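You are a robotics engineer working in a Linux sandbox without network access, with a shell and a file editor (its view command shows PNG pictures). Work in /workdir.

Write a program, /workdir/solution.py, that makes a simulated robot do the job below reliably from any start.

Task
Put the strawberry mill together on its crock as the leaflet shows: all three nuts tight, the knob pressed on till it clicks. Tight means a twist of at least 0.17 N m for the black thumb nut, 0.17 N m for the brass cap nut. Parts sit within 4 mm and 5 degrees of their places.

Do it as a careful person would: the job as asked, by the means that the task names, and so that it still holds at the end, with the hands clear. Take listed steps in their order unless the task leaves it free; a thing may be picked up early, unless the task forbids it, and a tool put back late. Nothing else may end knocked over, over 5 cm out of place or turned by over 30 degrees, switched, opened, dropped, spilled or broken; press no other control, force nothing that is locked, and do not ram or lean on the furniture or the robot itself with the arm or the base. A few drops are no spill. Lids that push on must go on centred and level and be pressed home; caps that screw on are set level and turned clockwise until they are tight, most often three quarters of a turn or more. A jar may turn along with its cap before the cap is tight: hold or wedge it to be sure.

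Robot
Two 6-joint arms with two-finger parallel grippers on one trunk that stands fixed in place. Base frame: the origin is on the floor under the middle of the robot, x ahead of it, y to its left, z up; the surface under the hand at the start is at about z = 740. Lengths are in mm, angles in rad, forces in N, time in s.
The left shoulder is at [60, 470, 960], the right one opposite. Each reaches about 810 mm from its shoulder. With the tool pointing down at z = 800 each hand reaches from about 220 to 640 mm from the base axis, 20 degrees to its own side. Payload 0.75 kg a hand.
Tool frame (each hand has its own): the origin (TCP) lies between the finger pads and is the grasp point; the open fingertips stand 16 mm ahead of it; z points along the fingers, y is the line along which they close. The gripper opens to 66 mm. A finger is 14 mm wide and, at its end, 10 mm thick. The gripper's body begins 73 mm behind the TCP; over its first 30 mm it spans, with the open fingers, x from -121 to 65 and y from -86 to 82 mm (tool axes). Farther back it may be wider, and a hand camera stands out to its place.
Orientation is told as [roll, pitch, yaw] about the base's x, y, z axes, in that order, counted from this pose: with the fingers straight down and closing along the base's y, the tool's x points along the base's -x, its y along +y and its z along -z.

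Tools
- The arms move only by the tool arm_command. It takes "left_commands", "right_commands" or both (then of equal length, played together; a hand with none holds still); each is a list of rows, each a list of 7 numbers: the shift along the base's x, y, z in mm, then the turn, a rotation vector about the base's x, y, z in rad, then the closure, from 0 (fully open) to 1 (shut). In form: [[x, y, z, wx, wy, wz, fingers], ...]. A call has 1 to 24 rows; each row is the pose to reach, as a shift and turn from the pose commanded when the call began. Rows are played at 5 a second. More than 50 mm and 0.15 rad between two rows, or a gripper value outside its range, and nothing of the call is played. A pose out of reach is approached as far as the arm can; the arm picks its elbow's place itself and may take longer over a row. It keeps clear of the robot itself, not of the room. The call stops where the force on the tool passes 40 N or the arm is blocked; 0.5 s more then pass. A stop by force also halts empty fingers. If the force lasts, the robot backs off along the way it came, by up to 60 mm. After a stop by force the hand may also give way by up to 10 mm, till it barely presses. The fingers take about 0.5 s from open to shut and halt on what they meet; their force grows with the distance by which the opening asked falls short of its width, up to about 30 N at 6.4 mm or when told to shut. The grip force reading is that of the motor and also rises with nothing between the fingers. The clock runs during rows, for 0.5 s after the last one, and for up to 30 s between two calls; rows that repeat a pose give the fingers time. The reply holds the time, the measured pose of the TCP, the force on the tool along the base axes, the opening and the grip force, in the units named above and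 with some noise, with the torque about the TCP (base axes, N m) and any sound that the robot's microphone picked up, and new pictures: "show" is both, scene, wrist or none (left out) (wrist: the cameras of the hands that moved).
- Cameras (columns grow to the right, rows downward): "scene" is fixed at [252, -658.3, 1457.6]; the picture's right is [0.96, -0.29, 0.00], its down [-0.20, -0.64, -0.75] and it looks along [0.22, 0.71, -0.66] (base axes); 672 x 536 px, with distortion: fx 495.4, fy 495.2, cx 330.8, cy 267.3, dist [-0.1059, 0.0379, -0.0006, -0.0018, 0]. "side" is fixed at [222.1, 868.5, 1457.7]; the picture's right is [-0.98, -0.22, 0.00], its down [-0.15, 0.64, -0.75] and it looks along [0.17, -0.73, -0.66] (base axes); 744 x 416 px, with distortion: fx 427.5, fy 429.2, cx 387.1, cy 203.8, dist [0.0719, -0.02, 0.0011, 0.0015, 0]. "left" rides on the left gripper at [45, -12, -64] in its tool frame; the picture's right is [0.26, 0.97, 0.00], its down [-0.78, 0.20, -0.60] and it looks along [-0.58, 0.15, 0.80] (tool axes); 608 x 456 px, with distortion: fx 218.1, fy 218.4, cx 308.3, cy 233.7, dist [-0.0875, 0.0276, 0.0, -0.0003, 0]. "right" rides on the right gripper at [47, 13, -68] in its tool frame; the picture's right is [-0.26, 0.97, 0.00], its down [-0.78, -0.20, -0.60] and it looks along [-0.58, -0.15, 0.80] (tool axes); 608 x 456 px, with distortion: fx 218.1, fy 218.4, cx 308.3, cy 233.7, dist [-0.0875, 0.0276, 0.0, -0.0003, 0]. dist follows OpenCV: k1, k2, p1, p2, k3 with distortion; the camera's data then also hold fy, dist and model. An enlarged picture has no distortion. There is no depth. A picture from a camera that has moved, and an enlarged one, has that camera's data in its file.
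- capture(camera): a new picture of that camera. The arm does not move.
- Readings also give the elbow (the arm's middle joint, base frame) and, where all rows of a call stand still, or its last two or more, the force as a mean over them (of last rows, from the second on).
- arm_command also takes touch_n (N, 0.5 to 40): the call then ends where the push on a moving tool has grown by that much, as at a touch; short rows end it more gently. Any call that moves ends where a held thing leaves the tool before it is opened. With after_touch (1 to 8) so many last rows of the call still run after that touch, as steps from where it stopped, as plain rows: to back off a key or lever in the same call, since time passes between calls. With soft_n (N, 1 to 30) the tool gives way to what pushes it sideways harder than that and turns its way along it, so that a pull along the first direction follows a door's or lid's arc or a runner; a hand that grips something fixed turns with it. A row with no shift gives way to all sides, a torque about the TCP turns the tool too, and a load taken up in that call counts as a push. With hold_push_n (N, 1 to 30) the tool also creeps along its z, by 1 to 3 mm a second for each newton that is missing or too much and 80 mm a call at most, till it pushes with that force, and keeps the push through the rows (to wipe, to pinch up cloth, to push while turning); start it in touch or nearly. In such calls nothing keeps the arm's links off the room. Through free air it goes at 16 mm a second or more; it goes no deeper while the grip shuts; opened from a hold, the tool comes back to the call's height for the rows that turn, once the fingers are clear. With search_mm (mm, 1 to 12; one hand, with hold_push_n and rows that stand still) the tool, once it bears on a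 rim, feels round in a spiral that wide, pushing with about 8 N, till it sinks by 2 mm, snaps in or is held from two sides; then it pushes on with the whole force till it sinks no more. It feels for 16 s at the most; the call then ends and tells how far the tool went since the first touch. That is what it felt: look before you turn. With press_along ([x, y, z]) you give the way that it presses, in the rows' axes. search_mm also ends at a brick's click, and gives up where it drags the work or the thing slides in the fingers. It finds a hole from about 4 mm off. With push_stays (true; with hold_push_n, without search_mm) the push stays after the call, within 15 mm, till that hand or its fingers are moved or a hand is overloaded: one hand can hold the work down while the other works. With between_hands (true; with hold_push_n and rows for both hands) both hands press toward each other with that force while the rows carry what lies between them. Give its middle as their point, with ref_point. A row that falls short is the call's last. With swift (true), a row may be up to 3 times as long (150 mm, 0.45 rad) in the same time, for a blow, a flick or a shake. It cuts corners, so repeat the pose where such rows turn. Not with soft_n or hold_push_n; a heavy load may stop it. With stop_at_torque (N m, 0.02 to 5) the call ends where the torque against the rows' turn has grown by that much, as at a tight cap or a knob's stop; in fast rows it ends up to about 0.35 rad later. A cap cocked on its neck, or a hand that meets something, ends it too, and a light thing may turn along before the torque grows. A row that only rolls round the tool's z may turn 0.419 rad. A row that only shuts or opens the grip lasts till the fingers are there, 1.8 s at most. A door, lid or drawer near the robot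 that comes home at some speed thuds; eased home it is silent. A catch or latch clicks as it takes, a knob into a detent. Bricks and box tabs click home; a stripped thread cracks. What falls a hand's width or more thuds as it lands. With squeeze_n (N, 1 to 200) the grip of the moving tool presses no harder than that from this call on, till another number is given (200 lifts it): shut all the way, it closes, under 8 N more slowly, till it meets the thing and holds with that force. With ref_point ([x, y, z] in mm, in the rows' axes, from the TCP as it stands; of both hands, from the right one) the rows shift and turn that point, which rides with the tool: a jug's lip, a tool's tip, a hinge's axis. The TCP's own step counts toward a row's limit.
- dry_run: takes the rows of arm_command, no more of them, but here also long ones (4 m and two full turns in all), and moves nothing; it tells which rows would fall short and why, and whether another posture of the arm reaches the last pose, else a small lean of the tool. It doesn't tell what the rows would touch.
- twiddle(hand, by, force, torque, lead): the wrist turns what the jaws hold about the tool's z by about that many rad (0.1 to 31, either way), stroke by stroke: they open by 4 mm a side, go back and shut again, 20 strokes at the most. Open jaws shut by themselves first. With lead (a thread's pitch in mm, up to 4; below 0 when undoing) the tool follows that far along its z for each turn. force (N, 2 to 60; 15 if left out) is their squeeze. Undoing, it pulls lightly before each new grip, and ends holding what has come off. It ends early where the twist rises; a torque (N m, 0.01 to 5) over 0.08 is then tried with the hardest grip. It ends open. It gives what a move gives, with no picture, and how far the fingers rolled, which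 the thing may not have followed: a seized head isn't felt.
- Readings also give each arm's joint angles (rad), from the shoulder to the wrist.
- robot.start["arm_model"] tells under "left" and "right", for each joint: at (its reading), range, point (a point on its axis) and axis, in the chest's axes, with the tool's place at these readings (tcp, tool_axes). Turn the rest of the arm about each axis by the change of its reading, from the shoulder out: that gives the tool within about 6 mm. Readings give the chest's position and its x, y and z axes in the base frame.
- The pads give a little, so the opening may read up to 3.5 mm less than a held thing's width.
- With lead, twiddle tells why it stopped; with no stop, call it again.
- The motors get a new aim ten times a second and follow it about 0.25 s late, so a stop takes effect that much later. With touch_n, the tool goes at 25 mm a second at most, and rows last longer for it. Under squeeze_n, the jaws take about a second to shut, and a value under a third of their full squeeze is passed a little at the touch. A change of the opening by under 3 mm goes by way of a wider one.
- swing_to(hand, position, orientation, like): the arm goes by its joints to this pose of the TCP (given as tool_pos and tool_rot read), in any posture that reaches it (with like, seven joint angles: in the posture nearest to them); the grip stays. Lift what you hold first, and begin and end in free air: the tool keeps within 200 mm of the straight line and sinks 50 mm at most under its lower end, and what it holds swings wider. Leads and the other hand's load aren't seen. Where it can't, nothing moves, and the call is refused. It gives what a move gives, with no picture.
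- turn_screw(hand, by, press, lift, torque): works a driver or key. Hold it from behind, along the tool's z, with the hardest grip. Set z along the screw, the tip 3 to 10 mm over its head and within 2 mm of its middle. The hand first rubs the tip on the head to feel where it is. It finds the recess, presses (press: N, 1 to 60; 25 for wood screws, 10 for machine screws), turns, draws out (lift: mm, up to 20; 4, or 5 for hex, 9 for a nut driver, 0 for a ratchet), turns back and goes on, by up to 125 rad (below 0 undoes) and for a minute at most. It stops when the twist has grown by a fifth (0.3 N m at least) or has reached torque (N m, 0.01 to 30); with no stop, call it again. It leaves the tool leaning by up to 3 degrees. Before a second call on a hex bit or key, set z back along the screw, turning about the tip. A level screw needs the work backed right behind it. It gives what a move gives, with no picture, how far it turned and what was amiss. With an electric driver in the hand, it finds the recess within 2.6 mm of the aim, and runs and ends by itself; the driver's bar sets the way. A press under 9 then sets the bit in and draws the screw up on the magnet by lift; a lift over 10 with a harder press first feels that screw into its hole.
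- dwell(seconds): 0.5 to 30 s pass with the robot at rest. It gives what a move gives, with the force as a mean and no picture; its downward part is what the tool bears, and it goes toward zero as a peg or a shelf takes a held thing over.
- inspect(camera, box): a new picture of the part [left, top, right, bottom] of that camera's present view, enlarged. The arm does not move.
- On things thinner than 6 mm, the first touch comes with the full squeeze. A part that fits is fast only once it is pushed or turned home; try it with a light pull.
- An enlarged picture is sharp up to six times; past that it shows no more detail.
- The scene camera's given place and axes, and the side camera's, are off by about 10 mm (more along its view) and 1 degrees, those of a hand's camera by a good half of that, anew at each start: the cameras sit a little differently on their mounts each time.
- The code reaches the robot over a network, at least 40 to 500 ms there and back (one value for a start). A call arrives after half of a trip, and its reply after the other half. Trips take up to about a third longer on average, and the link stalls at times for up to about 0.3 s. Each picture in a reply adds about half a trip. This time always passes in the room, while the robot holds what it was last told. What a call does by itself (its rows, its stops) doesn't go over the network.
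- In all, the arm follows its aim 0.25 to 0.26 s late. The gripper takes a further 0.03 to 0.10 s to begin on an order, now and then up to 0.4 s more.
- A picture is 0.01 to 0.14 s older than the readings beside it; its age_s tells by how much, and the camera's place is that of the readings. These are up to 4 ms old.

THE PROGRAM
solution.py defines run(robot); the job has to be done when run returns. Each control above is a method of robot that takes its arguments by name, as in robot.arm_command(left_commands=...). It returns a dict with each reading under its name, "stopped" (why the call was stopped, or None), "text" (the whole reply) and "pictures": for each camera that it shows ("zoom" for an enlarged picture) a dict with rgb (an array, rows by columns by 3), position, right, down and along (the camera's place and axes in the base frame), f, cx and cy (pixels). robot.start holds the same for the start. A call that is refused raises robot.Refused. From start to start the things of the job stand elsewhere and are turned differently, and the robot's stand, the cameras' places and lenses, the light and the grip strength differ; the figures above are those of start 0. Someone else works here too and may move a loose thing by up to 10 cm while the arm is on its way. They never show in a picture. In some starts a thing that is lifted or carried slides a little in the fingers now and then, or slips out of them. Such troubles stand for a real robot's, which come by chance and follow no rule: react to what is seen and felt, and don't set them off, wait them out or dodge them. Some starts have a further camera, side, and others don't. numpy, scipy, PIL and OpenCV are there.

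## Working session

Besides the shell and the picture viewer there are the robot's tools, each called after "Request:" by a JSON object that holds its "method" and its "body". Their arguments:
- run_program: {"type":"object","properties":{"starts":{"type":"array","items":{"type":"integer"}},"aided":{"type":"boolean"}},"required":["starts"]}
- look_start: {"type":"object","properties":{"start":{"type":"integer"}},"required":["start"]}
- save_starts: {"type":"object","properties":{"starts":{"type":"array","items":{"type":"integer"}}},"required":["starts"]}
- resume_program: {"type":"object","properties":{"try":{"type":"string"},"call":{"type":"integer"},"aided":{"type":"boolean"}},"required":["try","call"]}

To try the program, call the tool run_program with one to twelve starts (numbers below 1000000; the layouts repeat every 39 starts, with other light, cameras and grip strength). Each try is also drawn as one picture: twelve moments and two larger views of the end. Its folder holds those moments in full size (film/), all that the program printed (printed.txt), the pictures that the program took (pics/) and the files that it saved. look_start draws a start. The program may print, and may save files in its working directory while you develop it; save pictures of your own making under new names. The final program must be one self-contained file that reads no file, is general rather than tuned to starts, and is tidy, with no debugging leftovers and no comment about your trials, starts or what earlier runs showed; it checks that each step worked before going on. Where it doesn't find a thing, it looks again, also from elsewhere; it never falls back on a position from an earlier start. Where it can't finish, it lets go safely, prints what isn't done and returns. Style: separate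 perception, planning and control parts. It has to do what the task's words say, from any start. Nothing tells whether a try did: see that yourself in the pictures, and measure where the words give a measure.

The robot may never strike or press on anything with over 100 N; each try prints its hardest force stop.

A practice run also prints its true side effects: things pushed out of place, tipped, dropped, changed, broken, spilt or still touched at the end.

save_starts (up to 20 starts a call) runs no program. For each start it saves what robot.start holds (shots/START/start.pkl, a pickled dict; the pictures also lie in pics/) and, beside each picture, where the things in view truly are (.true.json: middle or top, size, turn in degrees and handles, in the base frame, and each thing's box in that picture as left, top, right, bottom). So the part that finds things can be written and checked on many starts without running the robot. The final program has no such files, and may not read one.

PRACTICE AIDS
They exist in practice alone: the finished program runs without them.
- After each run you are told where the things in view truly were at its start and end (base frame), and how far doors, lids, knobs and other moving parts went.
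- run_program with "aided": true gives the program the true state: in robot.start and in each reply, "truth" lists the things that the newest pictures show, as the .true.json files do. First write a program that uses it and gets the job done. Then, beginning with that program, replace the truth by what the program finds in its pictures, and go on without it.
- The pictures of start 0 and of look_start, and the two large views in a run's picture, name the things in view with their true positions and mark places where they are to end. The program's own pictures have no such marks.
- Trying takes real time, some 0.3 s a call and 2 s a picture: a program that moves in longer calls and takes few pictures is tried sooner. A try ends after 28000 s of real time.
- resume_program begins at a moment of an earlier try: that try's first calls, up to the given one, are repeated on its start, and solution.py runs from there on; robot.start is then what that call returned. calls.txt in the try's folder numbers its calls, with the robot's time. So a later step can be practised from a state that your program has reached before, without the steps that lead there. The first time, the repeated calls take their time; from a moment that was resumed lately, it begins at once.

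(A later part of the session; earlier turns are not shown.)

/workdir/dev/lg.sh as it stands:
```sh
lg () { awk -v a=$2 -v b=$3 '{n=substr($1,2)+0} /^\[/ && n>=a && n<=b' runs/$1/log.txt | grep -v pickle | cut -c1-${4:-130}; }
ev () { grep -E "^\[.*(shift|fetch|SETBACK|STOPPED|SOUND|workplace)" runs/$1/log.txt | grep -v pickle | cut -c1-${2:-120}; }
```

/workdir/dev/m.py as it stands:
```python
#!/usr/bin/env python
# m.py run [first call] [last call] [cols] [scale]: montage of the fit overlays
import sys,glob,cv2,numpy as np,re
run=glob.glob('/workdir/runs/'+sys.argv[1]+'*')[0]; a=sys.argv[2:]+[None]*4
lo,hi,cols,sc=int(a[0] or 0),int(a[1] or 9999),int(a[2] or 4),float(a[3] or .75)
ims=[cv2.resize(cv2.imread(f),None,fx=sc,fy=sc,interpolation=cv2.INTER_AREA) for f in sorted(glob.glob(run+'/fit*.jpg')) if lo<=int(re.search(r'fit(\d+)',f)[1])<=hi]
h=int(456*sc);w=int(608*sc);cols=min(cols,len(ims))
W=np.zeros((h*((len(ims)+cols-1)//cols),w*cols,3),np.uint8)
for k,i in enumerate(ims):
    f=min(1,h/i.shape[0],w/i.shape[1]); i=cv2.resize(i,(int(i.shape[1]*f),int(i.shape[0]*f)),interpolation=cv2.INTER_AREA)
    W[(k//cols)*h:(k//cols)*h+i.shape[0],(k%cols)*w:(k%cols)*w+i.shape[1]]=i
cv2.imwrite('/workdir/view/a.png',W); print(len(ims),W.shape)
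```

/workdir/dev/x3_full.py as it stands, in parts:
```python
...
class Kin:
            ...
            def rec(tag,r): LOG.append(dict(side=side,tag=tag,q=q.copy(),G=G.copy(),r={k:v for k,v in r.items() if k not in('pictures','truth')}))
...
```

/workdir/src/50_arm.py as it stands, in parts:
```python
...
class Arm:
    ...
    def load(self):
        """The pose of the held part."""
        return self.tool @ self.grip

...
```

```bash
cd /workdir; cat > dev/tw1.py <<'EOF'
import pickle,sys,numpy as np
run=sys.argv[1]; lo,hi=int(sys.argv[2]),int(sys.argv[3]); side=sys.argv[4]
R=pickle.load(open(f'runs/{run}/rec.pkl','rb'))
for i in range(lo,hi+1):
    n,k,r=R[i]
    if n!='arm_command' or f'{side}_commands' not in k: continue
    rows=np.array(k[f'{side}_commands'])
    print(i,len(rows),'cmd',rows[-1].round(2),'q6',r[f'{side}_joint angles'][-1],'ft',r[f'{side}_ft_torque'],'F',r[f'{side}_contact_force'],'gap',r[f'{side}_finger_gap'],(r['stopped'] or '')[:30])
EOF
python dev/tw1.py 040_start22 594 633 left
```

```text
594 2 cmd [ 1.87 -3.21  9.66 -0.   -0.01 -0.    0.41] q6 -2.81 ft [-0.11, -0.07, -0.05] F [0.2, 0.1, -4.9] gap 39.3 
595 21 cmd [ 0.02  0.02  0.   -0.01  0.02 -0.69  0.41] q6 2.805 ft [-0.09, -0.03, -0.04] F [-4.0, 4.8, -0.1] gap 39.3 
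597 3 cmd [ -3.37   5.9  -12.51   0.02   0.03  -0.     0.41] q6 2.798 ft [0.06, 0.07, 0.14] F [-0.1, -1.6, 4.0] gap 39.3 
598 1 cmd [ 0. -0.  0.  0.  0.  0.  1.] q6 2.796 ft [-0.07, -0.17, 0.07] F [-2.4, 0.4, 4.1] gap 22.9 
599 1 cmd [-1.48  0.34 -2.39  0.01 -0.   -0.    1.  ] q6 2.798 ft [-0.14, 0.14, -0.06] F [-0.4, 0.1, 8.2] gap 22.9 
600 24 cmd [ 0.06 -0.02 -0.   -0.05  0.08 -1.41  1.  ] q6 1.403 ft [-0.26, -0.08, 0.17] F [-1.6, 0.2, 7.9] gap 22.3 
601 24 cmd [-0.01 -0.06 -0.   -0.05  0.08 -1.44  1.  ] q6 -0.052 ft [-0.26, -0.08, 0.06] F [-0.9, 0.8, 4.8] gap 22.3 
602 24 cmd [-0.07 -0.    0.   -0.05  0.08 -1.44  1.  ] q6 -1.501 ft [-0.17, 0.06, 0.17] F [-1.9, -0.3, 4.0] gap 22.3 
603 24 cmd [-0.01  0.06  0.   -0.05  0.07 -1.3   1.  ] q6 -2.791 ft [-0.18, -0.14, 0.47] F [2.5, -1.3, 3.7] gap 23.3 
604 2 cmd [ 6.98 -1.37  4.83 -0.03 -0.02  0.03  1.  ] q6 -2.794 ft [0.16, -0.29, 0.13] F [0.1, -2.0, -1.8] gap 23.3 
605 1 cmd [0.   0.   0.   0.   0.   0.   0.41] q6 -2.8 ft [-0.04, -0.09, 0.03] F [-1.2, -0.9, -1.0] gap 39.2 
606 3 cmd [-2.95 -4.8   9.23 -0.   -0.01 -0.    0.41] q6 -2.789 ft [-0.12, -0.05, -0.07] F [0.4, 1.6, -3.7] gap 39.2 
607 21 cmd [ 0.02  0.03  0.   -0.01  0.02 -0.71  0.41] q6 2.806 ft [-0.1, -0.06, -0.11] F [-4.6, 4.7, 0.2] gap 39.2 
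609 3 cmd [ 5.88  3.88 -9.41  0.01  0.02 -0.    0.41] q6 2.787 ft [-0.1, -0.06, 0.09] F [-4.1, 3.4, 0.3] gap 39.2 
610 1 cmd [0. 0. 0. 0. 0. 0. 1.] q6 2.78 ft [0.08, -0.09, 0.14] F [-4.6, 2.8, -1.0] gap 22.5 
611 2 cmd [-5.2   3.16 -5.71  0.02  0.01 -0.    1.  ] q6 2.787 ft [-0.04, 0.14, 0.0] F [1.2, 0.2, 9.6] gap 22.5 
612 24 cmd [ 0.06 -0.02 -0.   -0.05  0.07 -1.41  1.  ] q6 2.763 ft [-0.05, -0.07, -0.14] F [-1.2, -0.2, 1.2] gap 22.9 stopped in row 3 (left hand): 
613 2 cmd [ 0.    0.   -0.   -0.    0.   -0.03  1.  ] q6 2.759 ft [0.01, 0.15, 0.53] F [0.1, -0.2, 0.8] gap 22.9 
614 2 cmd [ 0.    0.   -0.   -0.    0.   -0.03  1.  ] q6 2.733 ft [0.01, 0.17, 0.43] F [1.6, -1.5, -1.0] gap 23.0 
615 2 cmd [ 0.    0.   -0.   -0.    0.   -0.03  1.  ] q6 2.7 ft [-0.2, -0.07, 0.47] F [-2.4, 2.5, 0.8] gap 23.0 
616 2 cmd [ 0.    0.   -0.   -0.    0.   -0.03  1.  ] q6 2.667 ft [0.0, 0.14, 0.51] F [2.1, -1.9, 0.5] gap 23.1 
617 2 cmd [ 0.    0.   -0.   -0.    0.   -0.03  1.  ] q6 2.639 ft [0.0, 0.13, 0.5] F [2.1, -1.6, 0.8] gap 23.4 
618 2 cmd [ 0.    0.   -0.   -0.    0.   -0.03  1.  ] q6 2.609 ft [-0.02, 0.12, 0.49] F [2.6, -1.2, 1.1] gap 23.4 
619 2 cmd [ 0.    0.   -0.   -0.    0.   -0.03  1.  ] q6 2.581 ft [-0.02, 0.13, 0.48] F [2.5, -1.9, 0.5] gap 23.8 
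620 2 cmd [ 0.    0.   -0.   -0.    0.   -0.03  1.  ] q6 2.553 ft [0.02, 0.17, 0.44] F [2.0, -2.5, 0.4] gap 23.9 
621 2 cmd [ 0.    0.   -0.   -0.    0.   -0.03  1.  ] q6 2.524 ft [0.0, 0.13, 0.45] F [3.1, -1.5, -0.2] gap 24.0 
622 2 cmd [ 0.    0.   -0.   -0.    0.   -0.03  1.  ] q6 2.494 ft [0.01, 0.2, 0.44] F [2.2, -2.4, 0.8] gap 24.1 
623 2 cmd [ 0.    0.   -0.   -0.    0.   -0.03  1.  ] q6 2.461 ft [-0.03, 0.17, 0.44] F [1.8, -2.0, -0.1] gap 24.1 
624 2 cmd [ 0.    0.   -0.   -0.    0.   -0.03  1.  ] q6 2.428 ft [-0.04, 0.15, 0.43] F [1.9, -2.3, 0.5] gap 24.1 
625 24 cmd [ 0.05 -0.04 -0.   -0.03  0.05 -1.41  1.  ] q6 1.044 ft [-0.04, 0.0, 0.56] F [4.6, -4.6, -0.9] gap 22.7 
626 24 cmd [-0.03 -0.06 -0.   -0.03  0.05 -1.44  1.  ] q6 -0.428 ft [-0.07, 0.06, 0.39] F [4.7, -4.6, -0.3] gap 23.1 
627 24 cmd [-0.06  0.02  0.   -0.03  0.05 -1.44  1.  ] q6 -1.021 ft [-0.06, -0.1, -0.1] F [-0.7, 0.4, -0.8] gap 0.1 stopped in row 11 (left hand):
628 2 cmd [-0.    0.    0.   -0.    0.   -0.03  1.  ] q6 -1.044 ft [0.09, -0.05, 0.05] F [2.8, -1.9, -0.7] gap 0.1 
629 2 cmd [-0.    0.    0.   -0.    0.   -0.03  1.  ] q6 -1.061 ft [0.0, 0.07, 0.13] F [1.5, -1.5, -0.3] gap 0.1 
630 2 cmd [-0.    0.    0.   -0.    0.   -0.03  1.  ] q6 -1.096 ft [-0.03, -0.02, 0.09] F [-0.2, 1.0, -0.1] gap 0.1 
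631 24 cmd [-0.04  0.05  0.   -0.    0.03 -1.41  1.  ] q6 -2.489 ft [-0.07, -0.04, 0.09] F [5.8, -1.2, -1.2] gap 0.1 
632 7 cmd [ 0.    0.01  0.   -0.    0.01 -0.27  1.  ] q6 -2.761 ft [0.11, -0.01, 0.09] F [7.8, -3.1, -2.3] gap 0.1 
633 2 cmd [ 3.46  2.2  -0.95  0.01 -0.03  0.02  1.  ] q6 -2.737 ft [0.05, 0.14, -0.01] F [5.9, -3.1, -0.2] gap 0.1 
```

```bash
cd /workdir; for d in runs/039_start* runs/040_start*; do echo "== $d"; grep -E "stroke|nudge|holding|checkpoint (nut|sec|cap)" $d/log.txt | awk '{ if ($2=="stroke") printf("%s%s(%s/%s) ", ($3=="True"?"F":"S"), ($4=="True"?"":"!"), $6,$7); else if ($2=="nudge") printf("%s/%s ", $4,$5); else if ($2=="holding") printf("\n   HOLD "); else printf("\n   ") }' | sed 's/0\././g' | cut -c1-420; echo; done 2>&1 | head -120
```

```text
== runs/039_start1
F(.04/.13) F(.04/.16) S(.04/.09) S(.05/.17) S(.01/.16) S!(-.05/-.32) .25/.22 .32/.54 .36/.58 
   F(-.01/.13) S(-.04/.12) S(-.01/.1) S(-.06/.14) S(-.03/.12) S!(-.04/-.41) .18/.18 .33/.5 .33/.47 
   
   HOLD S!(-.03/-.35) .27/.32 .31/.35 
   

== runs/039_start2
F(-.05/.09) F(-.05/.14) F(-.04/.17) S(-.07/.15) S(-.1/.11) S!(-.02/-.31) .24/.17 .36/.47 .38/.38 
   F(.07/.14) F(-.01/.12) F(.01/.12) S(.03/.13) S(.01/.12) S!(-.03/-.23) .18/.29 .3/.5 .3/.49 
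   
   HOLD S!(-.05/-.13) .19/.42 .21/.44 .18/.39 .21/.44 .19/.41 .23/.37 .27/.4 .25/.39 .23/.45 .3/.47 .37/.57 
   

== runs/039_start4
F(.06/.14) F(.06/.18) F(.04/.15) F(.04/.17) S(.02/.12) S!(-.06/-.34) .26/.36 .37/.56 .3/.6 
   F(.07/.18) F(-.1/.09) F(.05/.19) F(-.11/.2) S(-.13/.2) S!(-.05/-.11) .25/.25 .28/.51 .33/.51 
   
   HOLD S!(-.05/-.24) .26/.34 .24/.37 .28/.33 .24/.38 .29/.32 .25/.35 .31/.33 .28/.33 
   

== runs/039_start5

== runs/039_start6
S(.08/.18) S(-.0/.15) S(.06/.1) S(.06/.17) S(.03/.19) S!(-.03/-.41) .25/.18 .35/.43 .41/.56 
   F(.07/.21) F(.01/.12) S(.02/.14) S(.09/.14) S(.06/.22) S!(-.02/-.3) .3/.29 .43/.52 
   
   HOLD S!(-.06/-.27) .23/.3 .23/.33 .32/.37 .31/.41 
   

== runs/039_start7
F(.04/.18) F(.08/.2) F(.05/.17) F(.05/.19) S(-.0/.18) S!(-.03/-.4) .26/.33 .37/.49 
   F(.0/.13) S(.01/.19) S(-.03/.12) S(-.02/.19) S(.01/.13) S!(-.04/-.32) .23/.25 .33/.48 .31/.52 
   

== runs/039_start8
F(.04/.11) F(.05/.15) F(.03/.12) S(.03/.15) S(.02/.15) S!(-.03/-.38) .21/.3 .36/.51 .39/.56 
   F(-.05/.14) F(.03/.09) S(.05/.17) S(-.0/.12) S(-.03/.13) S!(-.03/-.3) .24/.24 .44/.51 .42/.56 
   
   HOLD S!(-.03/-.28) .26/.41 .29/.41 .25/.39 .27/.43 .27/.38 
   

== runs/039_start9
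F(.12/.16) F(.1/.13) F(.03/.12) F(.08/.14) S(.02/.15) S!(-.03/-.3) .26/.26 .35/.53 .3/.52 
   F(.06/.12) F(-.0/.14) F(.03/.15) S(.0/.12) S(-.01/.17) S!(-.03/-.26) .23/.26 .3/.47 .27/.52 
   
   HOLD S!(-.03/-.36) .33/.12 .43/.37 
   

== runs/040_start10
F(.06/.13) F(.12/.19) S(.04/.15) S(.02/.17) S(.03/.18) S!(-.03/-.21) .24/.34 .28/.55 .33/.55 F(.09/.14) F(.1/.17) F(.1/.16) S(.06/.18) S(.05/.17) S!(-.03/-.18) .27/.45 .31/.68 
   HOLD S(.19/.5) S!(-.03/-.19) .23/.49 .28/.55 .29/.63 

== runs/040_start11
F(-.01/.07) F(.02/.11) F(.01/.1) F(.02/.13) S(.03/.11) S!(-.03/-.17) .2/.41 .24/.51 .28/.49 .23/.58 .3/.52 .25/.52 .27/.48 .21/.48 .21/.5 .24/.47 .24/.42 S!(-.02/-.25) .21/.35 .2/.49 .29/.49 .31/.4 F(-.01/.17) F(-.05/.09) F(.02/.21) F(-.08/.13) S(-.07/.17) S!(-.02/-.29) .17/.18 .28/.43 .31/.47 
   HOLD S(-.02/.05) S!(-.02/-.08) .1/.05 .15/.08 .14/.1 .21/.12 .09/.06 S(.13/.1) 
   HOLD S!(-.03/-.03) .07/.15 .08/.09 .11/.08 .09/.09 S(.17/.06) 
   HOLD S!(-.04/-.09) .06/.1 .09/.1 .11/.13 .06/.14 S(.18/.12) 
   HOLD S!(-.03/-.17) .24/.35 .27/.39 .28/.45 
   

== runs/040_start12
F(-.06/.11) F(-.08/.12) F(-.11/.13) F(-.13/.13) S(-.1/.17) S!(-.06/-.2) .15/.45 .21/.4 .27/.55 .24/.53 .27/.35 .31/.55 S!(-.05/-.24) .22/.4 .39/.57 .4/.59 
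   F(.01/.1) S(-.03/.12) S(-.05/.1) S(.02/.08) S(-.02/.1) S!(-.04/-.24) .22/.32 .25/.51 .28/.52 .3/.58 
   HOLD S(.2/.31) S!(-.06/-.18) .16/.44 .11/.36 .13/.36 .15/.36 .14/.4 .11/.32 .13/.37 .12/.37 .14/.38 .14/.38 .15/.35 .17/.38 S(.26/.26) S!(-.06/-.08) .23/.52 .26/.54 .21/.49 .21/.5 .22/.42 .22/.47 .17/.41 .15/.41 .13/.39 .14/.34 .18/.31 .19/.28 S(.23/.18) S!(-.06/-.15) .22/.49 .29/.57 .23/.52 .26/.45 .25/.44 .22/.45 .21/.4 .22/.41 .33/.47 .22/.34 .13/.34 .18/.3 

== runs/040_start13
F(-.03/.15) F(.04/.15) F(-.01/.14) S(.01/.15) S(.02/.15) S!(-.03/-.23) .21/.46 .29/.58 .32/.63 F(-.04/.13) F(-.04/.14) S(-.05/.16) S(-.04/.13) S(-.01/.14) S!(-.03/-.23) .26/.38 .26/.53 .27/.51 .23/.54 .26/.57 .29/.51 
   HOLD S!(-.04/-.15) .25/.39 .2/.3 .27/.43 .31/.44 

== runs/040_start15
F(.01/.15) F(-.01/.12) F(-.0/.15) S(.04/.19) S(.01/.1) S!(-.04/-.24) .21/.34 .3/.58 .28/.64 F(.07/.13) F(-.0/.17) F(.03/.12) S(.04/.12) S(.09/.12) S!(-.03/-.24) .26/.35 .33/.5 .34/.51 
   HOLD S!(-.04/-.15) .23/.35 .26/.39 .26/.36 .23/.4 .23/.4 .24/.35 .24/.34 .25/.37 .24/.39 .3/.51 .3/.52 

== runs/040_start16
F(.08/.11) S(.03/.07) S(-.01/.1) S(-.0/.17) S(.02/.07) S!(-.04/-.16) .15/.29 .22/.54 .23/.52 .25/.53 .24/.52 .28/.51 .26/.59 .28/.56 .26/.55 .25/.5 .23/.53 .22/.48 F(.03/.1) F(.04/.11) F(.0/.1) S(-.01/.06) S(-.0/.16) S!(-.03/-.17) .2/.36 .31/.52 .3/.5 

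== runs/040_start17
F(.11/.12) F(.04/.16) F(.02/.17) F(-.01/.09) F(-.02/.17) S!(-.05/-.32) .21/.29 .27/.48 .3/.54 S(-.0/.16) S(.05/.18) S(-.02/.2) S(-.01/.24) S(.01/.13) S!(-.05/-.29) .14/.3 .29/.5 .25/.63 .31/.61 .33/.69 
   HOLD S(.09/.19) S!(-.05/-.28) .26/.31 .26/.42 

== runs/040_start18
F(.06/.1) F(.05/.13) F(.04/.08) F(-.02/.04) S(.03/.1) S(.1/.23) S!(-.02/-.29) .2/.22 .28/.52 .34/.56 F(-.0/.11) F(.04/.14) S(-.11/.04) S(-.06/.08) S(-.14/.14) S!(-.03/-.2) .26/.31 .29/.47 
   HOLD S(.12/.12) S!(-.03/-.14) .21/.34 .24/.43 .2/.33 .29/.42 .24/.34 .21/.35 .25/.35 .25/.33 .21/.39 .35/.37 .26/.33 

== runs/040_start19
F(-.06/.1) F(-.01/.16) F(-.04/.11) S(.04/.14) S(-.04/.12) S!(-.04/-.2) .24/.49 .24/.52 .25/.56 .26/.53 .27/.61 F(-.03/.13) F(-.1/.15) S(-.13/.11) S(-.08/.15) S(-.02/.11) S!(-.05/-.25) .2/.38 .32/.55 .28/.57 
   HOLD S(.07/.21) S!(-.02/-.21) .31/.29 .43/.55 

== runs/040_start20
F(.05/.14) F(.01/.09) F(.06/.13) S(.11/.14) S(.02/.07) S!(-.02/-.25) .23/.3 .31/.51 .32/.57 F(-.05/.09) F(-.01/.08) S(-.04/.11) S(-.05/.06) S(-.05/.08) S!(-.04/-.29) .24/.17 .28/.45 .29/.44 
   HOLD S(.09/.4) S!(-.03/-.29) .29/.31 .38/.6 

== runs/040_start21
F(.05/.14) F(.02/.12) F(-.02/.12) F(-.01/.11) S(-.02/.08) S(-.0/.26) S!(-.04/-.27) .24/.22 .28/.39 .34/.33 F(.02/.12) F(.07/.13) F(-.01/.12) F(.04/.14) F(-.01/.1) S!(-.04/-.15) .24/.34 .33/.52 .3/.51 
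   HOLD S(.12/.3) S!(-.04/-.23) .25/.43 .23/.44 .25/.45 .23/.44 .2/.42 .2/.35 .24/.4 .19/.39 .21/.38 .17/.28 .19/.38 .16/.25 S!(-.04/-.1) .05/.11 .12/.12 .05/.05 S(.19/.16) S!(-.03/-.2) .29/.36 .28/.58 

== runs/040_start22
F(.0/.13) F(-.02/.12) F(.05/.14) S(.02/.14) S(.01/.11) S!(-.04/-.24) .24/.32 .27/.45 .28/.45 F(-.04/.1) F(-.03/.12) F(-.05/.14) F(-.07/.13) S(-.1/.18) S(-.03/.47) S!(-.1/-.14) .15/.53 .21/.43 .18/.47 .15/.51 .15/.5 .15/.49 .18/.48 .19/.44 .22/.45 .2/.44 .18/.44 .16/.43 S!(-.1/-.1) -.03/.05 .12/.13 .06/.09 S(.31/.09) S!(-.08/-.06) .23/.51 .23/.53 .27/.48 .26/.49 .24/.52 .22/.49 .2/.47 .26/.43 .2/.47 .21/.43 .23/.39 .2
   
   HOLD S(.15/.25) S!(-.04/-.34) .25/.34 .28/.32 .24/.34 .24/.38 .26/.25 .27/.36 .29/.45 
```

```bash
cd /workdir; cat > dev/tw2.py <<'EOF'
import pickle,sys,glob,numpy as np
for f in sorted(glob.glob('runs/039_start*/rec.pkl')+glob.glob('runs/040_start*/rec.pkl')):
    R=pickle.load(open(f,'rb')); out=[]
    for side in('left','right'):
        G={}
        for i,(n,k,r) in enumerate(R):
            if n!='arm_command' or f'{side}_commands' not in k or r['stopped']: continue
            rows=np.array(k[f'{side}_commands'])
            if np.abs(rows[:,:3]).max()>0.5 or np.abs(rows[:,5]).max()<0.3: continue
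            nxt=R[i+1] if i+1<len(R) else None
            q0=R[i-1][2].get(f'{side}_joint angles'); q1=r[f'{side}_joint angles']
            if q0 is None: continue
            way='cw' if q1[-1]<q0[-1] else 'acw'
            key=way+('_open' if rows[-1,6]<1 else '_cap' if r[f'{side}_finger_gap']<21.0 else '_nut')+('F' if k.get('swift') else '')
            G.setdefault(key,[]).append(r[f'{side}_ft_torque'][2])
        if G: out.append(side[0]+' '+' '.join(f'{k}:{np.median(v):.2f}±{np.std(v):.2f}({len(v)})' for k,v in sorted(G.items()) if len(v)>2))
    print(f.split('/')[1][-7:],' | '.join(out).replace('0.','.'))
EOF
python dev/tw2.py; grep -n "cap\|'nut'" src/15_parts.py
```

```text
_start1 r acw_cap:.11±.02(10) acw_capF:.11±.03(4) acw_nut:.11±.03(20) acw_nutF:.13±.01(3) cw_openF:-.08±.03(23)
_start2 l acw_openF:-.10±.03(25) cw_cap:.13±.02(7) cw_capF:.11±.01(4) cw_nut:.11±.03(17) cw_nutF:.13±.02(6)
_start4 l acw_openF:-.12±.03(24) cw_cap:.15±.03(10) cw_capF:.17±.01(3) cw_nut:.13±.05(11) cw_nutF:.17±.03(8)
_start5 
_start6 r acw_cap:.14±.02(10) acw_nut:.14±.03(24) acw_nutF:.15±.04(3) cw_openF:-.12±.03(23)
_start7 l acw_openF:-.12±.03(12) cw_nut:.15±.03(17) cw_nutF:.18±.02(5)
_start8 r acw_cap:.14±.02(11) acw_capF:.10±.01(3) acw_nut:.12±.03(16) acw_nutF:.12±.02(5) cw_openF:-.09±.03(23)
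_start9 l acw_openF:-.11±.03(25) cw_cap:.14±.03(9) cw_capF:.15±.02(4) cw_nut:.12±.03(14) cw_nutF:.14±.01(7)
start10 l  | r acw_cap:.15±.06(11) acw_nut:.15±.07(33) acw_nutF:.17±.02(6) cw_openF:-.11±.03(24)
start11 l acw_openF:-.08±.04(41) cw_cap:.12±.08(20) cw_capF:.09±.01(3) cw_nut:.12±.03(24) cw_nutF:.12±.04(8)
start12 l acw_openF:-.11±.03(28) cw_cap:.10±.04(12) cw_capF:.14±.01(3) cw_nut:.11±.07(35) cw_nutF:.12±.01(5)
start13 l acw_openF:-.11±.03(24) cw_cap:.13±.04(7) cw_nut:.15±.03(35) cw_nutF:.14±.02(6)
start15 r acw_cap:.14±.02(12) acw_capF:.11±.03(3) acw_nut:.14±.03(26) acw_nutF:.14±.02(6) cw_openF:-.10±.03(23)
start16 r acw_nut:.11±.03(36) acw_nutF:.11±.00(4) cw_openF:-.10±.03(12)
start17 l acw_openF:-.10±.03(24) cw_cap:.15±.03(8) cw_nut:.15±.04(35) cw_nutF:.14±.04(6)
start18 l acw_openF:-.07±.03(28) cw_cap:.09±.07(13) cw_nut:.07±.05(30) cw_nutF:.09±.03(10)
start19 l acw_openF:-.12±.03(27) cw_cap:.12±.03(14) cw_capF:.12±.01(4) cw_nut:.11±.04(33) cw_nutF:.13±.02(5)
start20 r acw_cap:.11±.05(16) acw_nut:.11±.06(33) acw_nutF:.09±.02(5) cw_openF:-.10±.02(26)
start21 l acw_openF:-.11±.03(26) cw_cap:.13±.07(9) cw_nut:.09±.06(21) cw_nutF:.12±.01(9)
start22 l acw_openF:-.09±.03(27) cw_cap:.14±.08(7) cw_nut:.14±.11(31) cw_nutF:.13±.02(9)
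163:              cap=drum_shape(11.5, 17, WARM), knob=drum_shape(11, 34, RED))
167:               'leaflet': leaflet_shape(), 'second nut': SHAPES['nut']})
```

```bash
cd /workdir; source dev/lg.sh; grep -n "holding" runs/040_start11/log.txt; ev 040_start11; lg 040_start11 915 1030 170 | grep -v "^\[[0-9]*\] at" | head -90
```

```text
606:[889] holding 18.3
639:[974] holding 18.5
668:[1048] holding 18.3
697:[1120] holding 18.2
[75] workplace [378. 196.] -70.91 1.82 now 52.98 0.09
[102] workplace [378. 196.] -70.15 1.28 now 1.29 0.07
[102] fetch hopper left 0.11 0.0 27.8 27.8
[144] SETBACK hopper the hopper does not sit right 
[147] workplace [386. 196.] -70.17 6.81 now 7.57 0.1
[147] fetch hopper left 0.16 0.0 27.8 27.8
[185] fetch sieve left 0.15 0.0 33 33
[231] fetch paddle left 0.08 0.0 34 34
[273] shift bar right 0.18 [370. -40. 740.]
[294] fetch bar left 0.72 12.0 40 48
[340] shift nut right 5.68 [330.  40. 740.]
[344] SETBACK nut the nut is not where it was 
[354] shift nut right 0.32 [330.  40. 740.]
[374] fetch nut left 0.08 0.0 47 47
[473] STOPPED arm_command stopped in row 21 (left hand): the torque grew by the amount asked; the commanded pose is now 
[496] STOPPED arm_command stopped in row 3 (left hand): the torque grew by the amount asked; the commanded pose is now t
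[509] shift second nut right 0.2 [330.  40. 740.]
[534] fetch second nut left 0.08 0.0 47 47
[640] STOPPED arm_command stopped in row 18 (left hand): the torque grew by the amount asked; the commanded pose is now 
[652] shift crank right 4.9 [370. -40. 740.]
[673] fetch crank left 0.68 24.0 42.2 42.2
[719] shift cap right 0.3 [330.  40. 740.]
[740] fetch cap left 0.08 0.0 45 45
[906] STOPPED arm_command stopped in row 21 (left hand): the held thing left the tool; the commanded pose is now the mea
[919] SETBACK cap the cap is not where it was 
[981] STOPPED arm_command stopped in row 23 (left hand): the held thing left the tool; the commanded pose is now the mea
[993] SETBACK cap the cap is not where it was 
[1055] STOPPED arm_command stopped in row 24 (left hand): the held thing left the tool; the commanded pose is now the me
[1067] SETBACK cap the cap is not where it was 
[1127] STOPPED arm_command stopped in row 8 (left hand): the torque grew by the amount asked; the commanded pose is now 
[1160] fetch knob left 0.08 0.0 44 44
[1206] SOUND heard: snap
[918] locate cap 0.08 400 [-4.8 -1.6 -1.4 -0.2 -0.2 -0. ] 0.13
[919] locate cap 0.28 317 [ 15.7  -7.2 -10.8   0.1  -0.4   0. ] 0.18
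[919] SETBACK cap the cap is not where it was 
[929] locate hopper+bar 0.09 400 [14.   5.2  2.4 -0.   0.6 -2.9] 0.3
[930] locate hopper+bar 0.34 400 [19.9 -9.8  0.9  0.3  0.5 -3.9] 0.38
[931] locate cap 0.63 382 [-1.9  2.2 -7.3 -0.9 -3.3 42. ] 0.39
[934] locate hopper+bar 0.43 289 [ 0.1 -0.7 -0.8  0.2 -0.4  0.1] 0.42
[937] locate crank 0.57 400 [ -5.1   6.3  -1.6   1.1  -0.9 -15.5] 0.61
[937] crank 0.57 -140.1 [('crank', [381.0, 175.0, 870.0], -141.0, 2, [855.0, 884.0]), ('cap', [402.0, 192.0, 874.0], 133.0, 2, [865.0, 883.0])]
[939] locate cap 0.79 400 [-0.1  1.1  0.7  0.2 -0.9  0. ] 0.16
[939] nut at [-1.8  2.7 -0.6] [([402.0, 192.0, 874.0], 133.0, 2, [865.0, 883.0])]
[950] locate crank 0.62 400 [ 22.1 -10.2  -1.2   0.4  -0.   49.3] 0.28
[950] crank 0.62 -90.79 [('crank', [403.0, 164.0, 870.0], -91.0, 0, [857.0, 883.0]), ('cap', [404.0, 192.0, 874.0], -178.0, 0, [865.0, 882.0])]
[952] locate cap 0.82 400 [ 1.6 -0.8 -0.   0.2 -0.1  0. ] 0.09
[952] nut at [-0.2  1.9 -0.7] [([404.0, 192.0, 874.0], -178.0, 0, [865.0, 882.0])]
[962] locate crank 0.61 400 [-17.1   5.8  -1.4   1.    0.3 -37.7] 0.28
[962] crank 0.61 -128.51 [('crank', [386.0, 170.0, 870.0], -129.0, 1, [856.0, 883.0]), ('cap', [403.0, 191.0, 874.0], 144.0, 1, [865.0, 882.0])]
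[970] locate crank 0.51 165 [ 0.2 -0.9  2.1 -1.9 -0.6  0.2] 0.13
[972] locate crank 0.52 181 [ 0.1  1.8 -0.7 -0.2 -0.1  1.4] 0.12
[974] holding 18.5
[976] locate cap 0.81 400 [-0.6  0.8 -0.1  0.3 -0.5  0. ] 0.1
[976] nut at [-0.8  2.7 -0.8] [([403.0, 192.0, 873.0], 146.0, 1, [865.0, 882.0])]
[981] STOPPED arm_command stopped in row 23 (left hand): the held thing left the tool; the commanded pose is now the measured one
[981] stroke False False 1.55 -0.03 -0.03
[982] nudge 1.53 0.07 0.15
[983] nudge 1.5 0.08 0.09
[984] nudge 1.47 0.11 0.08
[985] nudge 1.44 0.09 0.09
[987] stroke False True -0.19 0.17 0.06
[992] locate cap 0.08 400 [5.9 4.4 1.7 0.1 0.1 0. ] 0.09
[993] locate cap 0.26 357 [ 15.1  -7.4 -11.3  -0.    0.2  -0. ] 0.11
[993] SETBACK cap the cap is not where it was 
[1003] locate hopper+bar 0.14 400 [15.3  6.7  4.   0.2 -0.3 -3.6] 0.25
[1004] locate hopper+bar 0.34 400 [ 19.5 -10.3   0.9   0.    0.5  -3.5] 0.33
[1005] locate cap 0.62 388 [ -1.6   2.6  -7.6  -0.6  -0.9 -64.6] 0.28
[1008] locate hopper+bar 0.43 287 [ 0.2 -0.7 -0.8  0.1 -0.6  0.2] 0.28
[1011] locate crank 0.6 400 [ -4.    6.1  -1.3   0.9  -1.4 -13.8] 0.33
[1011] crank 0.6 -145.63 [('crank', [400.0, 166.0, 870.0], -146.0, 2, [855.0, 884.0]), ('cap', [422.0, 182.0, 874.0], 127.0, 2, [865.0, 883.0])]
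[1013] locate cap 0.8 400 [-0.2  1.   1.2  0.2 -1.   0. ] 0.11
[1013] nut at [-1.7  3.  -0.5] [([422.0, 182.0, 874.0], 127.0, 2, [865.0, 883.0])]
[1023] locate crank 0.61 400 [ 23.9 -12.7  -1.4   1.3  -0.   55.1] 0.36
[1023] crank 0.61 -90.58 [('crank', [423.0, 153.0, 870.0], -91.0, 1, [856.0, 884.0]), ('cap', [424.0, 180.0, 874.0], -178.0, 1, [865.0, 883.0])]
[1025] locate cap 0.8 400 [ 1.7 -1.3 -0.   1.1 -0.1  0. ] 0.11
[1025] nut at [-0.   1.7 -0.5] [([424.0, 180.0, 874.0], -178.0, 1, [865.0, 883.0])]
```

```bash
cd /workdir; source dev/lg.sh; lg 040_start11 865 918 170 | grep -v "^\[[0-9]*\] at"; python dev/tw1.py 040_start11 886 918 left;  python dev/tw1.py 040_start11 886 925 right; python dev/m.py 040_start11 884 932 4 0.6; grep -n "CRANK_HOLD" -A2 src/40_plan.py | head -40
```

```text
[868] locate crank 0.6 400 [22.2 -7.2 -1.   0.4  0.  50.8] 0.4
[868] crank 0.6 -83.51 [('crank', [386.0, 175.0, 870.0], -84.0, 0, [857.0, 883.0]), ('cap', [383.0, 202.0, 874.0], -89.0, 0, [865.0, 882.0])]
[870] locate cap 0.8 400 [ 0.2 -0.   0.1  0.2  0.1  0. ] 0.09
[870] nut at [-1.3  1.5 -0.8] [([383.0, 202.0, 874.0], -89.0, 0, [865.0, 882.0])]
[879] locate crank 0.61 400 [-16.7   3.3  -1.    0.3   0.2 -37.4] 0.28
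[879] crank 0.61 -120.93 [('crank', [369.0, 178.0, 870.0], -121.0, 0, [857.0, 883.0]), ('cap', [383.0, 202.0, 874.0], -126.0, 0, [865.0, 882.0])]
[885] locate crank 0.5 164 [ 0.3 -0.4  4.1  1.4 -3.3  0.1] 0.14
[887] locate crank 0.52 182 [ 1.9  3.1  1.1 -0.5  0.3  0.4] 0.13
[889] holding 18.3
[891] locate cap 0.8 400 [ 1.3  0.5  0.  -0.   0.1  0. ] 0.12
[891] nut at [ 0.   2.  -0.8] [([384.0, 202.0, 874.0], -125.0, 0, [865.0, 882.0])]
[897] stroke False True -0.07 -0.02 0.05
[902] locate cap 0.82 400 [ 0.3  0.7 -0.3 -0.1 -0.1  0. ] 0.1
[902] nut at [ 0.3  2.7 -1.1] [([384.0, 203.0, 873.0], 153.0, 0, [865.0, 882.0])]
[906] STOPPED arm_command stopped in row 21 (left hand): the held thing left the tool; the commanded pose is now the measured one
[906] stroke False False 1.59 -0.02 -0.08
[907] nudge 1.58 0.1 0.05
[908] nudge 1.55 0.15 0.08
[909] nudge 1.52 0.14 0.1
[910] nudge 1.5 0.21 0.12
[911] nudge 1.45 0.09 0.06
[913] stroke False True -0.06 0.13 0.1
[918] locate cap 0.08 400 [-4.8 -1.6 -1.4 -0.2 -0.2 -0. ] 0.13
890 10 cmd [-0.12 -0.   -0.01 -0.06  0.06  1.12  0.41] q6 2.794 ft [-0.1, -0.03, -0.05] F [-0.3, 0.5, -2.5] gap 38.7 
892 3 cmd [ -0.7    6.44 -11.52   0.02   0.02  -0.     0.41] q6 2.791 ft [-0.03, -0.11, 0.09] F [-0.3, -1.0, 2.4] gap 38.7 
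893 1 cmd [0. 0. 0. 0. 0. 0. 1.] q6 2.789 ft [0.11, 0.01, 0.14] F [0.0, -1.9, 3.5] gap 21.2 
894 2 cmd [-2.51 -0.44 -2.17  0.    0.01  0.    1.  ] q6 2.789 ft [0.08, 0.03, 0.04] F [2.5, -1.4, 8.3] gap 20.9 
895 24 cmd [ 0.14 -0.02  0.01  0.05 -0.04 -1.41  1.  ] q6 1.4 ft [0.07, 0.23, 0.42] F [4.0, -4.2, 8.8] gap 20.9 
896 24 cmd [ 0.   -0.15  0.    0.05 -0.05 -1.42  1.  ] q6 -0.045 ft [0.09, 0.11, 0.08] F [4.2, -3.3, 6.1] gap 21.6 
897 2 cmd [-0.   -0.    0.    0.   -0.   -0.03  1.  ] q6 -0.073 ft [-0.1, -0.15, 0.05] F [-0.4, 0.8, 2.1] gap 21.2 
898 2 cmd [ 2.52 -2.43  7.77 -0.02 -0.02 -0.    1.  ] q6 -0.073 ft [0.14, 0.14, -0.07] F [6.0, -5.2, 0.4] gap 21.2 
899 1 cmd [-0.    0.    0.    0.    0.    0.    0.41] q6 -0.073 ft [-0.02, -0.06, 0.01] F [0.7, -1.4, -1.5] gap 39.0 
900 2 cmd [ 3.53 -0.07  0.5   0.01  0.01  0.    0.41] q6 -0.075 ft [-0.06, -0.06, 0.05] F [-5.5, 3.5, 0.1] gap 39.0 
901 15 cmd [-0.14  0.17 -0.01 -0.14  0.12  2.87  0.41] q6 2.794 ft [-0.11, -0.07, -0.03] F [-8.1, 5.3, 0.0] gap 39.0 
903 2 cmd [-4.95  1.87 -6.8   0.01  0.01 -0.01  0.41] q6 2.794 ft [0.09, 0.09, 0.02] F [1.9, -0.7, 3.6] gap 39.0 
904 1 cmd [0. 0. 0. 0. 0. 0. 1.] q6 2.794 ft [0.12, -0.03, 0.1] F [-0.4, -0.5, 5.3] gap 21.8 
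905 2 cmd [-1.2   1.86 -2.86  0.    0.01  0.    1.  ] q6 2.794 ft [0.11, 0.1, -0.01] F [2.0, -2.3, 9.1] gap 21.8 
906 24 cmd [ 0.14 -0.02  0.01  0.05 -0.04 -1.41  1.  ] q6 1.595 ft [-0.1, -0.04, -0.08] F [-1.6, 2.5, -0.3] gap 0.0 stopped in row 21 (left hand):
907 2 cmd [ 0.   -0.    0.    0.   -0.   -0.03  1.  ] q6 1.576 ft [0.1, 0.05, 0.05] F [-1.2, 0.9, 0.4] gap 0.0 
908 2 cmd [ 0.   -0.    0.    0.   -0.   -0.03  1.  ] q6 1.55 ft [-0.01, -0.07, 0.08] F [-3.0, 2.2, -1.0] gap 0.0 
909 2 cmd [ 0.   -0.    0.    0.   -0.   -0.03  1.  ] q6 1.52 ft [-0.1, -0.03, 0.1] F [0.6, 0.5, -0.7] gap 0.0 
910 2 cmd [ 0.   -0.    0.    0.   -0.   -0.03  1.  ] q6 1.497 ft [0.07, 0.02, 0.12] F [-0.1, 0.5, 0.5] gap 0.0 
911 2 cmd [ 0.   -0.    0.    0.   -0.   -0.03  1.  ] q6 1.454 ft [0.0, -0.07, 0.06] F [-0.6, -0.5, -0.3] gap 0.0 
912 24 cmd [ 0.02 -0.14  0.01  0.08 -0.04 -1.41  1.  ] q6 0.052 ft [0.0, -0.08, 0.05] F [4.5, -3.3, -1.0] gap 0.0 
913 4 cmd [-0.01 -0.01 -0.    0.01 -0.   -0.1   1.  ] q6 -0.058 ft [-0.03, -0.07, 0.1] F [3.1, -2.5, -0.8] gap 0.0 
914 1 cmd [ 2.61  0.05 -0.84 -0.   -0.01  0.01  1.  ] q6 -0.051 ft [0.05, 0.08, -0.07] F [5.0, -1.7, 0.5] gap 0.0 
915 1 cmd [ 0.   -0.    0.    0.    0.    0.    0.41] q6 -0.044 ft [0.05, 0.06, -0.07] F [8.3, 3.3, 1.5] gap 37.6 
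916 4 cmd [ -9.88 -17.26   8.32  -0.02   0.02   0.03   0.41] q6 0.012 ft [0.16, -0.47, -0.21] F [6.5, 12.6, -6.9] gap 36.2 
917 14 cmd [-0.16  0.16 -0.02 -0.24  0.03  2.77  0.41] q6 2.875 ft [0.02, 0.03, -0.05] F [-3.5, 3.2, 0.2] gap 39.1 
886 5 cmd [ 2.364e+01  2.525e+01 -1.923e+01  3.000e-02 -6.000e-02 -1.000e-02
  2.400e-01] q6 -0.232 ft [-0.1, 0.21, -0.03] F [-4.2, -7.9, 5.3] gap 50.2 
888 4 cmd [ 1.570e+01  2.393e+01 -6.230e+00 -1.000e-02  0.000e+00  0.000e+00
  2.400e-01] q6 -0.244 ft [0.16, -0.02, -0.02] F [-4.7, -9.8, 4.2] gap 50.2 
889 1 cmd [0. 0. 0. 0. 0. 0. 1.] q6 -0.244 ft [0.18, -0.06, 0.02] F [-4.2, -11.4, 3.2] gap 18.3 
922 2 cmd [-2.52  1.67  7.26  0.01  0.   -0.    1.  ] q6 -0.253 ft [0.18, -0.11, -0.1] F [3.9, -0.7, -3.2] gap 18.3 
923 1 cmd [0.   0.   0.   0.   0.   0.   0.48] q6 -0.253 ft [0.07, 0.0, -0.12] F [1.2, 1.3, -3.0] gap 34.6 
924 9 cmd [-56.73 -84.33  53.57   0.     0.     0.     0.48] q6 -0.239 ft [-0.19, 0.02, 0.09] F [3.4, 9.4, -5.7] gap 34.6 
925 23 cmd [ 1.8855e+02 -5.8807e+02  3.1613e+02  1.9000e-01 -2.6000e-01 -1.1200e+00
  4.8000e-01] q6 0.012 ft [0.07, 0.18, 0.04] F [8.0, -1.2, 3.3] gap 34.6 
9 (819, 1456, 3)
150:CRANK_HOLD = Grasp((53, 0, 5.8), np.pi, 80 * DEG, 18.6, 6)
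151-
152-
--
387:            stops = [standing(*shaft, yaw) @ CRANK_HOLD.tool @ pose((0, 0, -back)) for back in (0, 100)]
388-            return (abs(wrap(yaw - towards)) + 4 * max(0.0, 55 * DEG - abs(wrap(yaw - bar, np.pi)))
389-                    + 10 * any(arm.calibration.joints_for(tool) is None for tool in stops))
```

View /workdir/view/a.png

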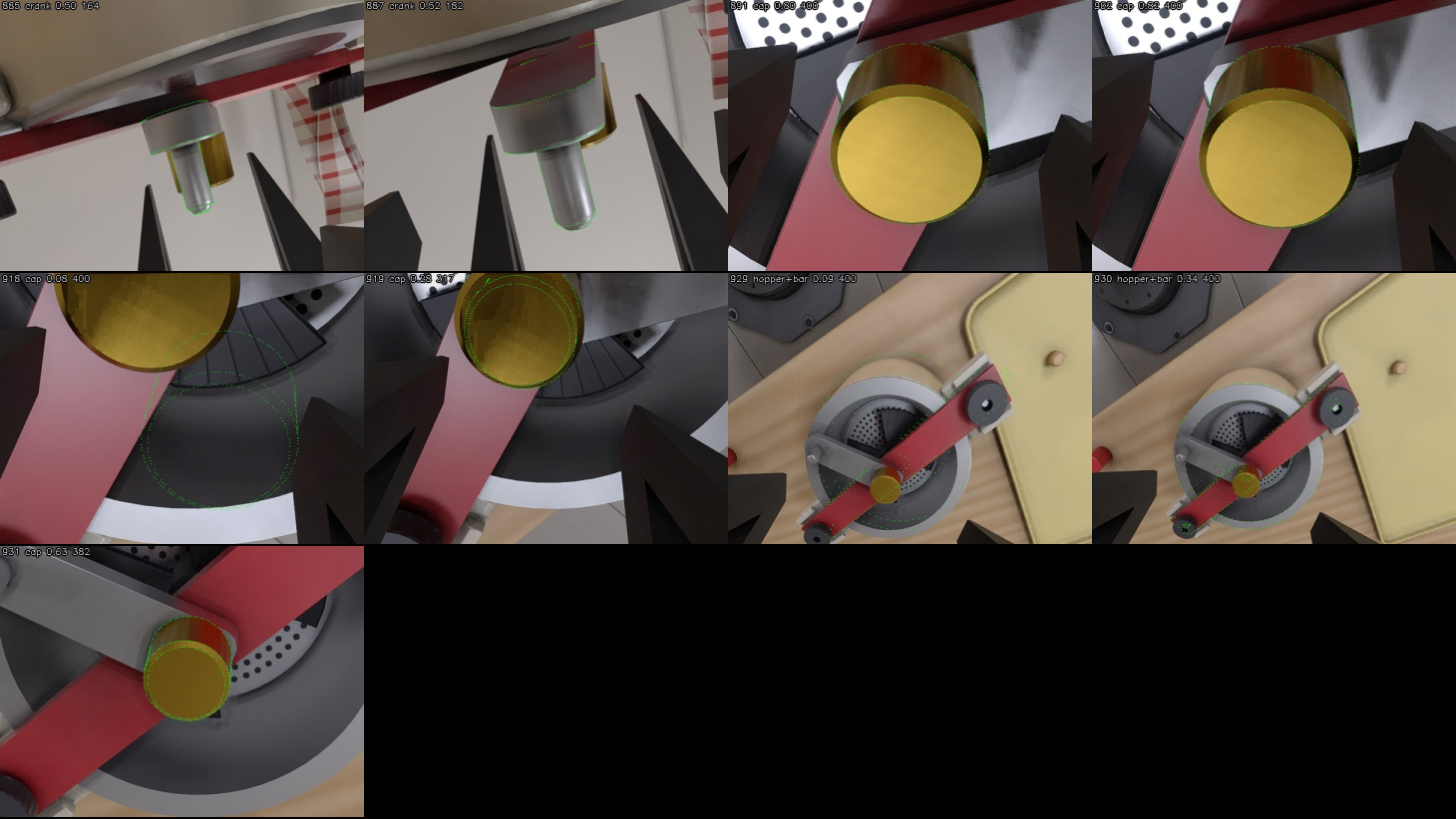

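```bash
cd /workdir; source dev/lg.sh; for s in 10 11 12 13 15 16 17 18 19 20 21 22; do echo "== $s: $(grep SETBACK runs/040_start$s/log.txt | grep -v pickle | cut -c1-90 | sed 's/SETBACK//' | tr '\n' ';')"; done; lg 040_start11 118 147 200; lg 040_start22 456 480 160
```

```text
== 10: [123]  hopper the fingers do not get round the nut ;[215]  hopper the hopper is not in the fingers ;[282]  sieve the sieve is not where it was ;
== 11: [144]  hopper the hopper does not sit right ;[344]  nut the nut is not where it was ;[919]  cap the cap is not where it was ;[993]  cap the cap is not where it was ;[1067]  cap the cap is not where it was ;
== 12: [572]  nut the crock is not where it was ;[881]  crank the crank is not in the fingers ;[882]  crank the crank slipped out of the fingers ;[929]  crank the crank is not in the fingers ;[930]  crank the crank slipped out of the fingers ;[1071]  cap the cap slipped out of the fingers ;
== 13: [305]  bar the fingers do not get round the bar ;
== 15: [660]  crank the crank does not sit right ;
== 16: [373]  nut the nut is not where it was ;[405]  nut the nut sits askew in the fingers ;[592]  second nut the second nut sits askew in the fingers ;[792]  cap the cap is not in the fingers ;[879]  cap the place for the cap is not to be seen ;[914]  cap the crock is not where it was ;[1005]  cap the crock is not to be found ;[1088]  cap the crock is not to be found ;[1169]  cap the crock is not to be found ;[1250]  cap the crock is not to be found ;
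== 17: [120]  hopper the crock is not where it was ;
== 18: 
== 19: 
== 20: [238]  paddle the paddle is not where it was ;[823]  crank the crank does not go in ;
== 21: [597]  crank the crank is not where it was ;
== 22: [474]  second nut the hand cannot get to its place ;[638]  second nut the second nut is not where it was ;[646]  second nut the crock is not where it was ;
[118] locate hopper 0.51 400 [ 1.5  1.5 -1.9  1.2 -0.2  1.1] 0.22
[118] grip 5.2 [  2.39 -85.14  68.07] [ 1.2 -1. ]
[121] locate hopper 0.45 400 [ 0.2  0.4 -0.   0.2  0.7  0.4] 0.23
[121] grip 5.2 [  2.55 -84.69  68.15] [ 0.9 -0.6]
[121] vantage 0.79 [  0. -35.  10.]
[123] locate crock 0.52 363 [-0.1 -0.2 -0.2 -0.1 -0.  -0. ] 0.18
[125] hover [-1.   0.3 58.8  0.   0.2 -0.2]
[128] hover [-0.5 -0.3 14.3  0.3 -0.   0.1]
[129] locate hopper 0.47 400 [ 3.8  1.7 -6.7  0.7  0.6  2.6] 0.21
[129] grip 5.2 [ -0.96 -83.53  74.93] [ 0.4 -1.1]
[130] locate crock 0.52 106 [ 0.4 -0.3  0.3  0.2 -0.5 -0. ] 0.07
[132] hover [ 0.1  0.4 10.   0.3 -0.3 -0.1]
[133] down False [-0.6 -1.5  5.9 -0.2 -0.1 -0.2] [ 0. -2.  2.]
[134] down False [-0.1 -1.5  2.1 -0.2 -0.1 -0.2] [ 0. -2.  3.]
[135] down False [-0.  -1.6  1.  -0.4 -0.2 -0.2] [-1.  0.  9.]
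[136] down True [-0.2 -1.3  0.6 -0.2 -0.  -0.2] [-6.  2.  4.]
[136] lowered hopper 0.56
[142] locate crock 0.5 338 [-0.3 -0.3 -0.2 -0.1  0.5  0. ] 0.14
[142] locate hopper 0.69 400 [ 3.6 -0.4  3.5 -1.  -2.8  2. ] 0.25
[142] seated hopper 0.5 0.69 [2.71 4.72 3.5 ] 2.97 1.93 [('hopper', [390.0, 197.0, 835.0], -69.0, 3, [798.0, 872.0])]
[144] locate crock 0.45 323 [ 0.3  0.1  0.4  0.2 -0.1  0. ] 0.14
[144] locate hopper 0.66 400 [ 3.5 -0.6  3.1 -0.9 -2.6  2.1] 0.27
[144] seated hopper 0.45 0.66 [2.73 4.51 3.15] 2.74 2.08 [('hopper', [390.0, 197.0, 835.0], -69.0, 3, [798.0, 872.0])]
[144] SETBACK hopper the hopper does not sit right 
[147] workplace [386. 196.] -70.17 6.81 now 7.57 0.1
[147] fetch hopper left 0.16 0.0 27.8 27.8
[456] nudge -2.44 0.28 0.45
[463] locate hopper+bar 0.45 388 [ 1.1  1.2 -1.  -0.   0.1 -1.3] 0.27
[465] shift second nut right 0.13 [290.   0. 740.]
[469] locate nut 0.71 289 [ 0.  -0.5  0.1 -0.2  0.4  0. ] 0.11
[471] at 14 [ 0.4  0.  -0.9  0.5 -0.3  0.1]
[472] locate nut 0.71 289 [-0.1 -0.1 -0.4  0.1  0.2  0. ] 0.09
[474] SETBACK second nut the hand cannot get to its place 
[477] shift second nut right 0.17 [290.   0. 740.]
[480] locate nut 0.68 285 [-0.5  0.3  1.3 -2.9 -2.  -0. ] 0.15
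```

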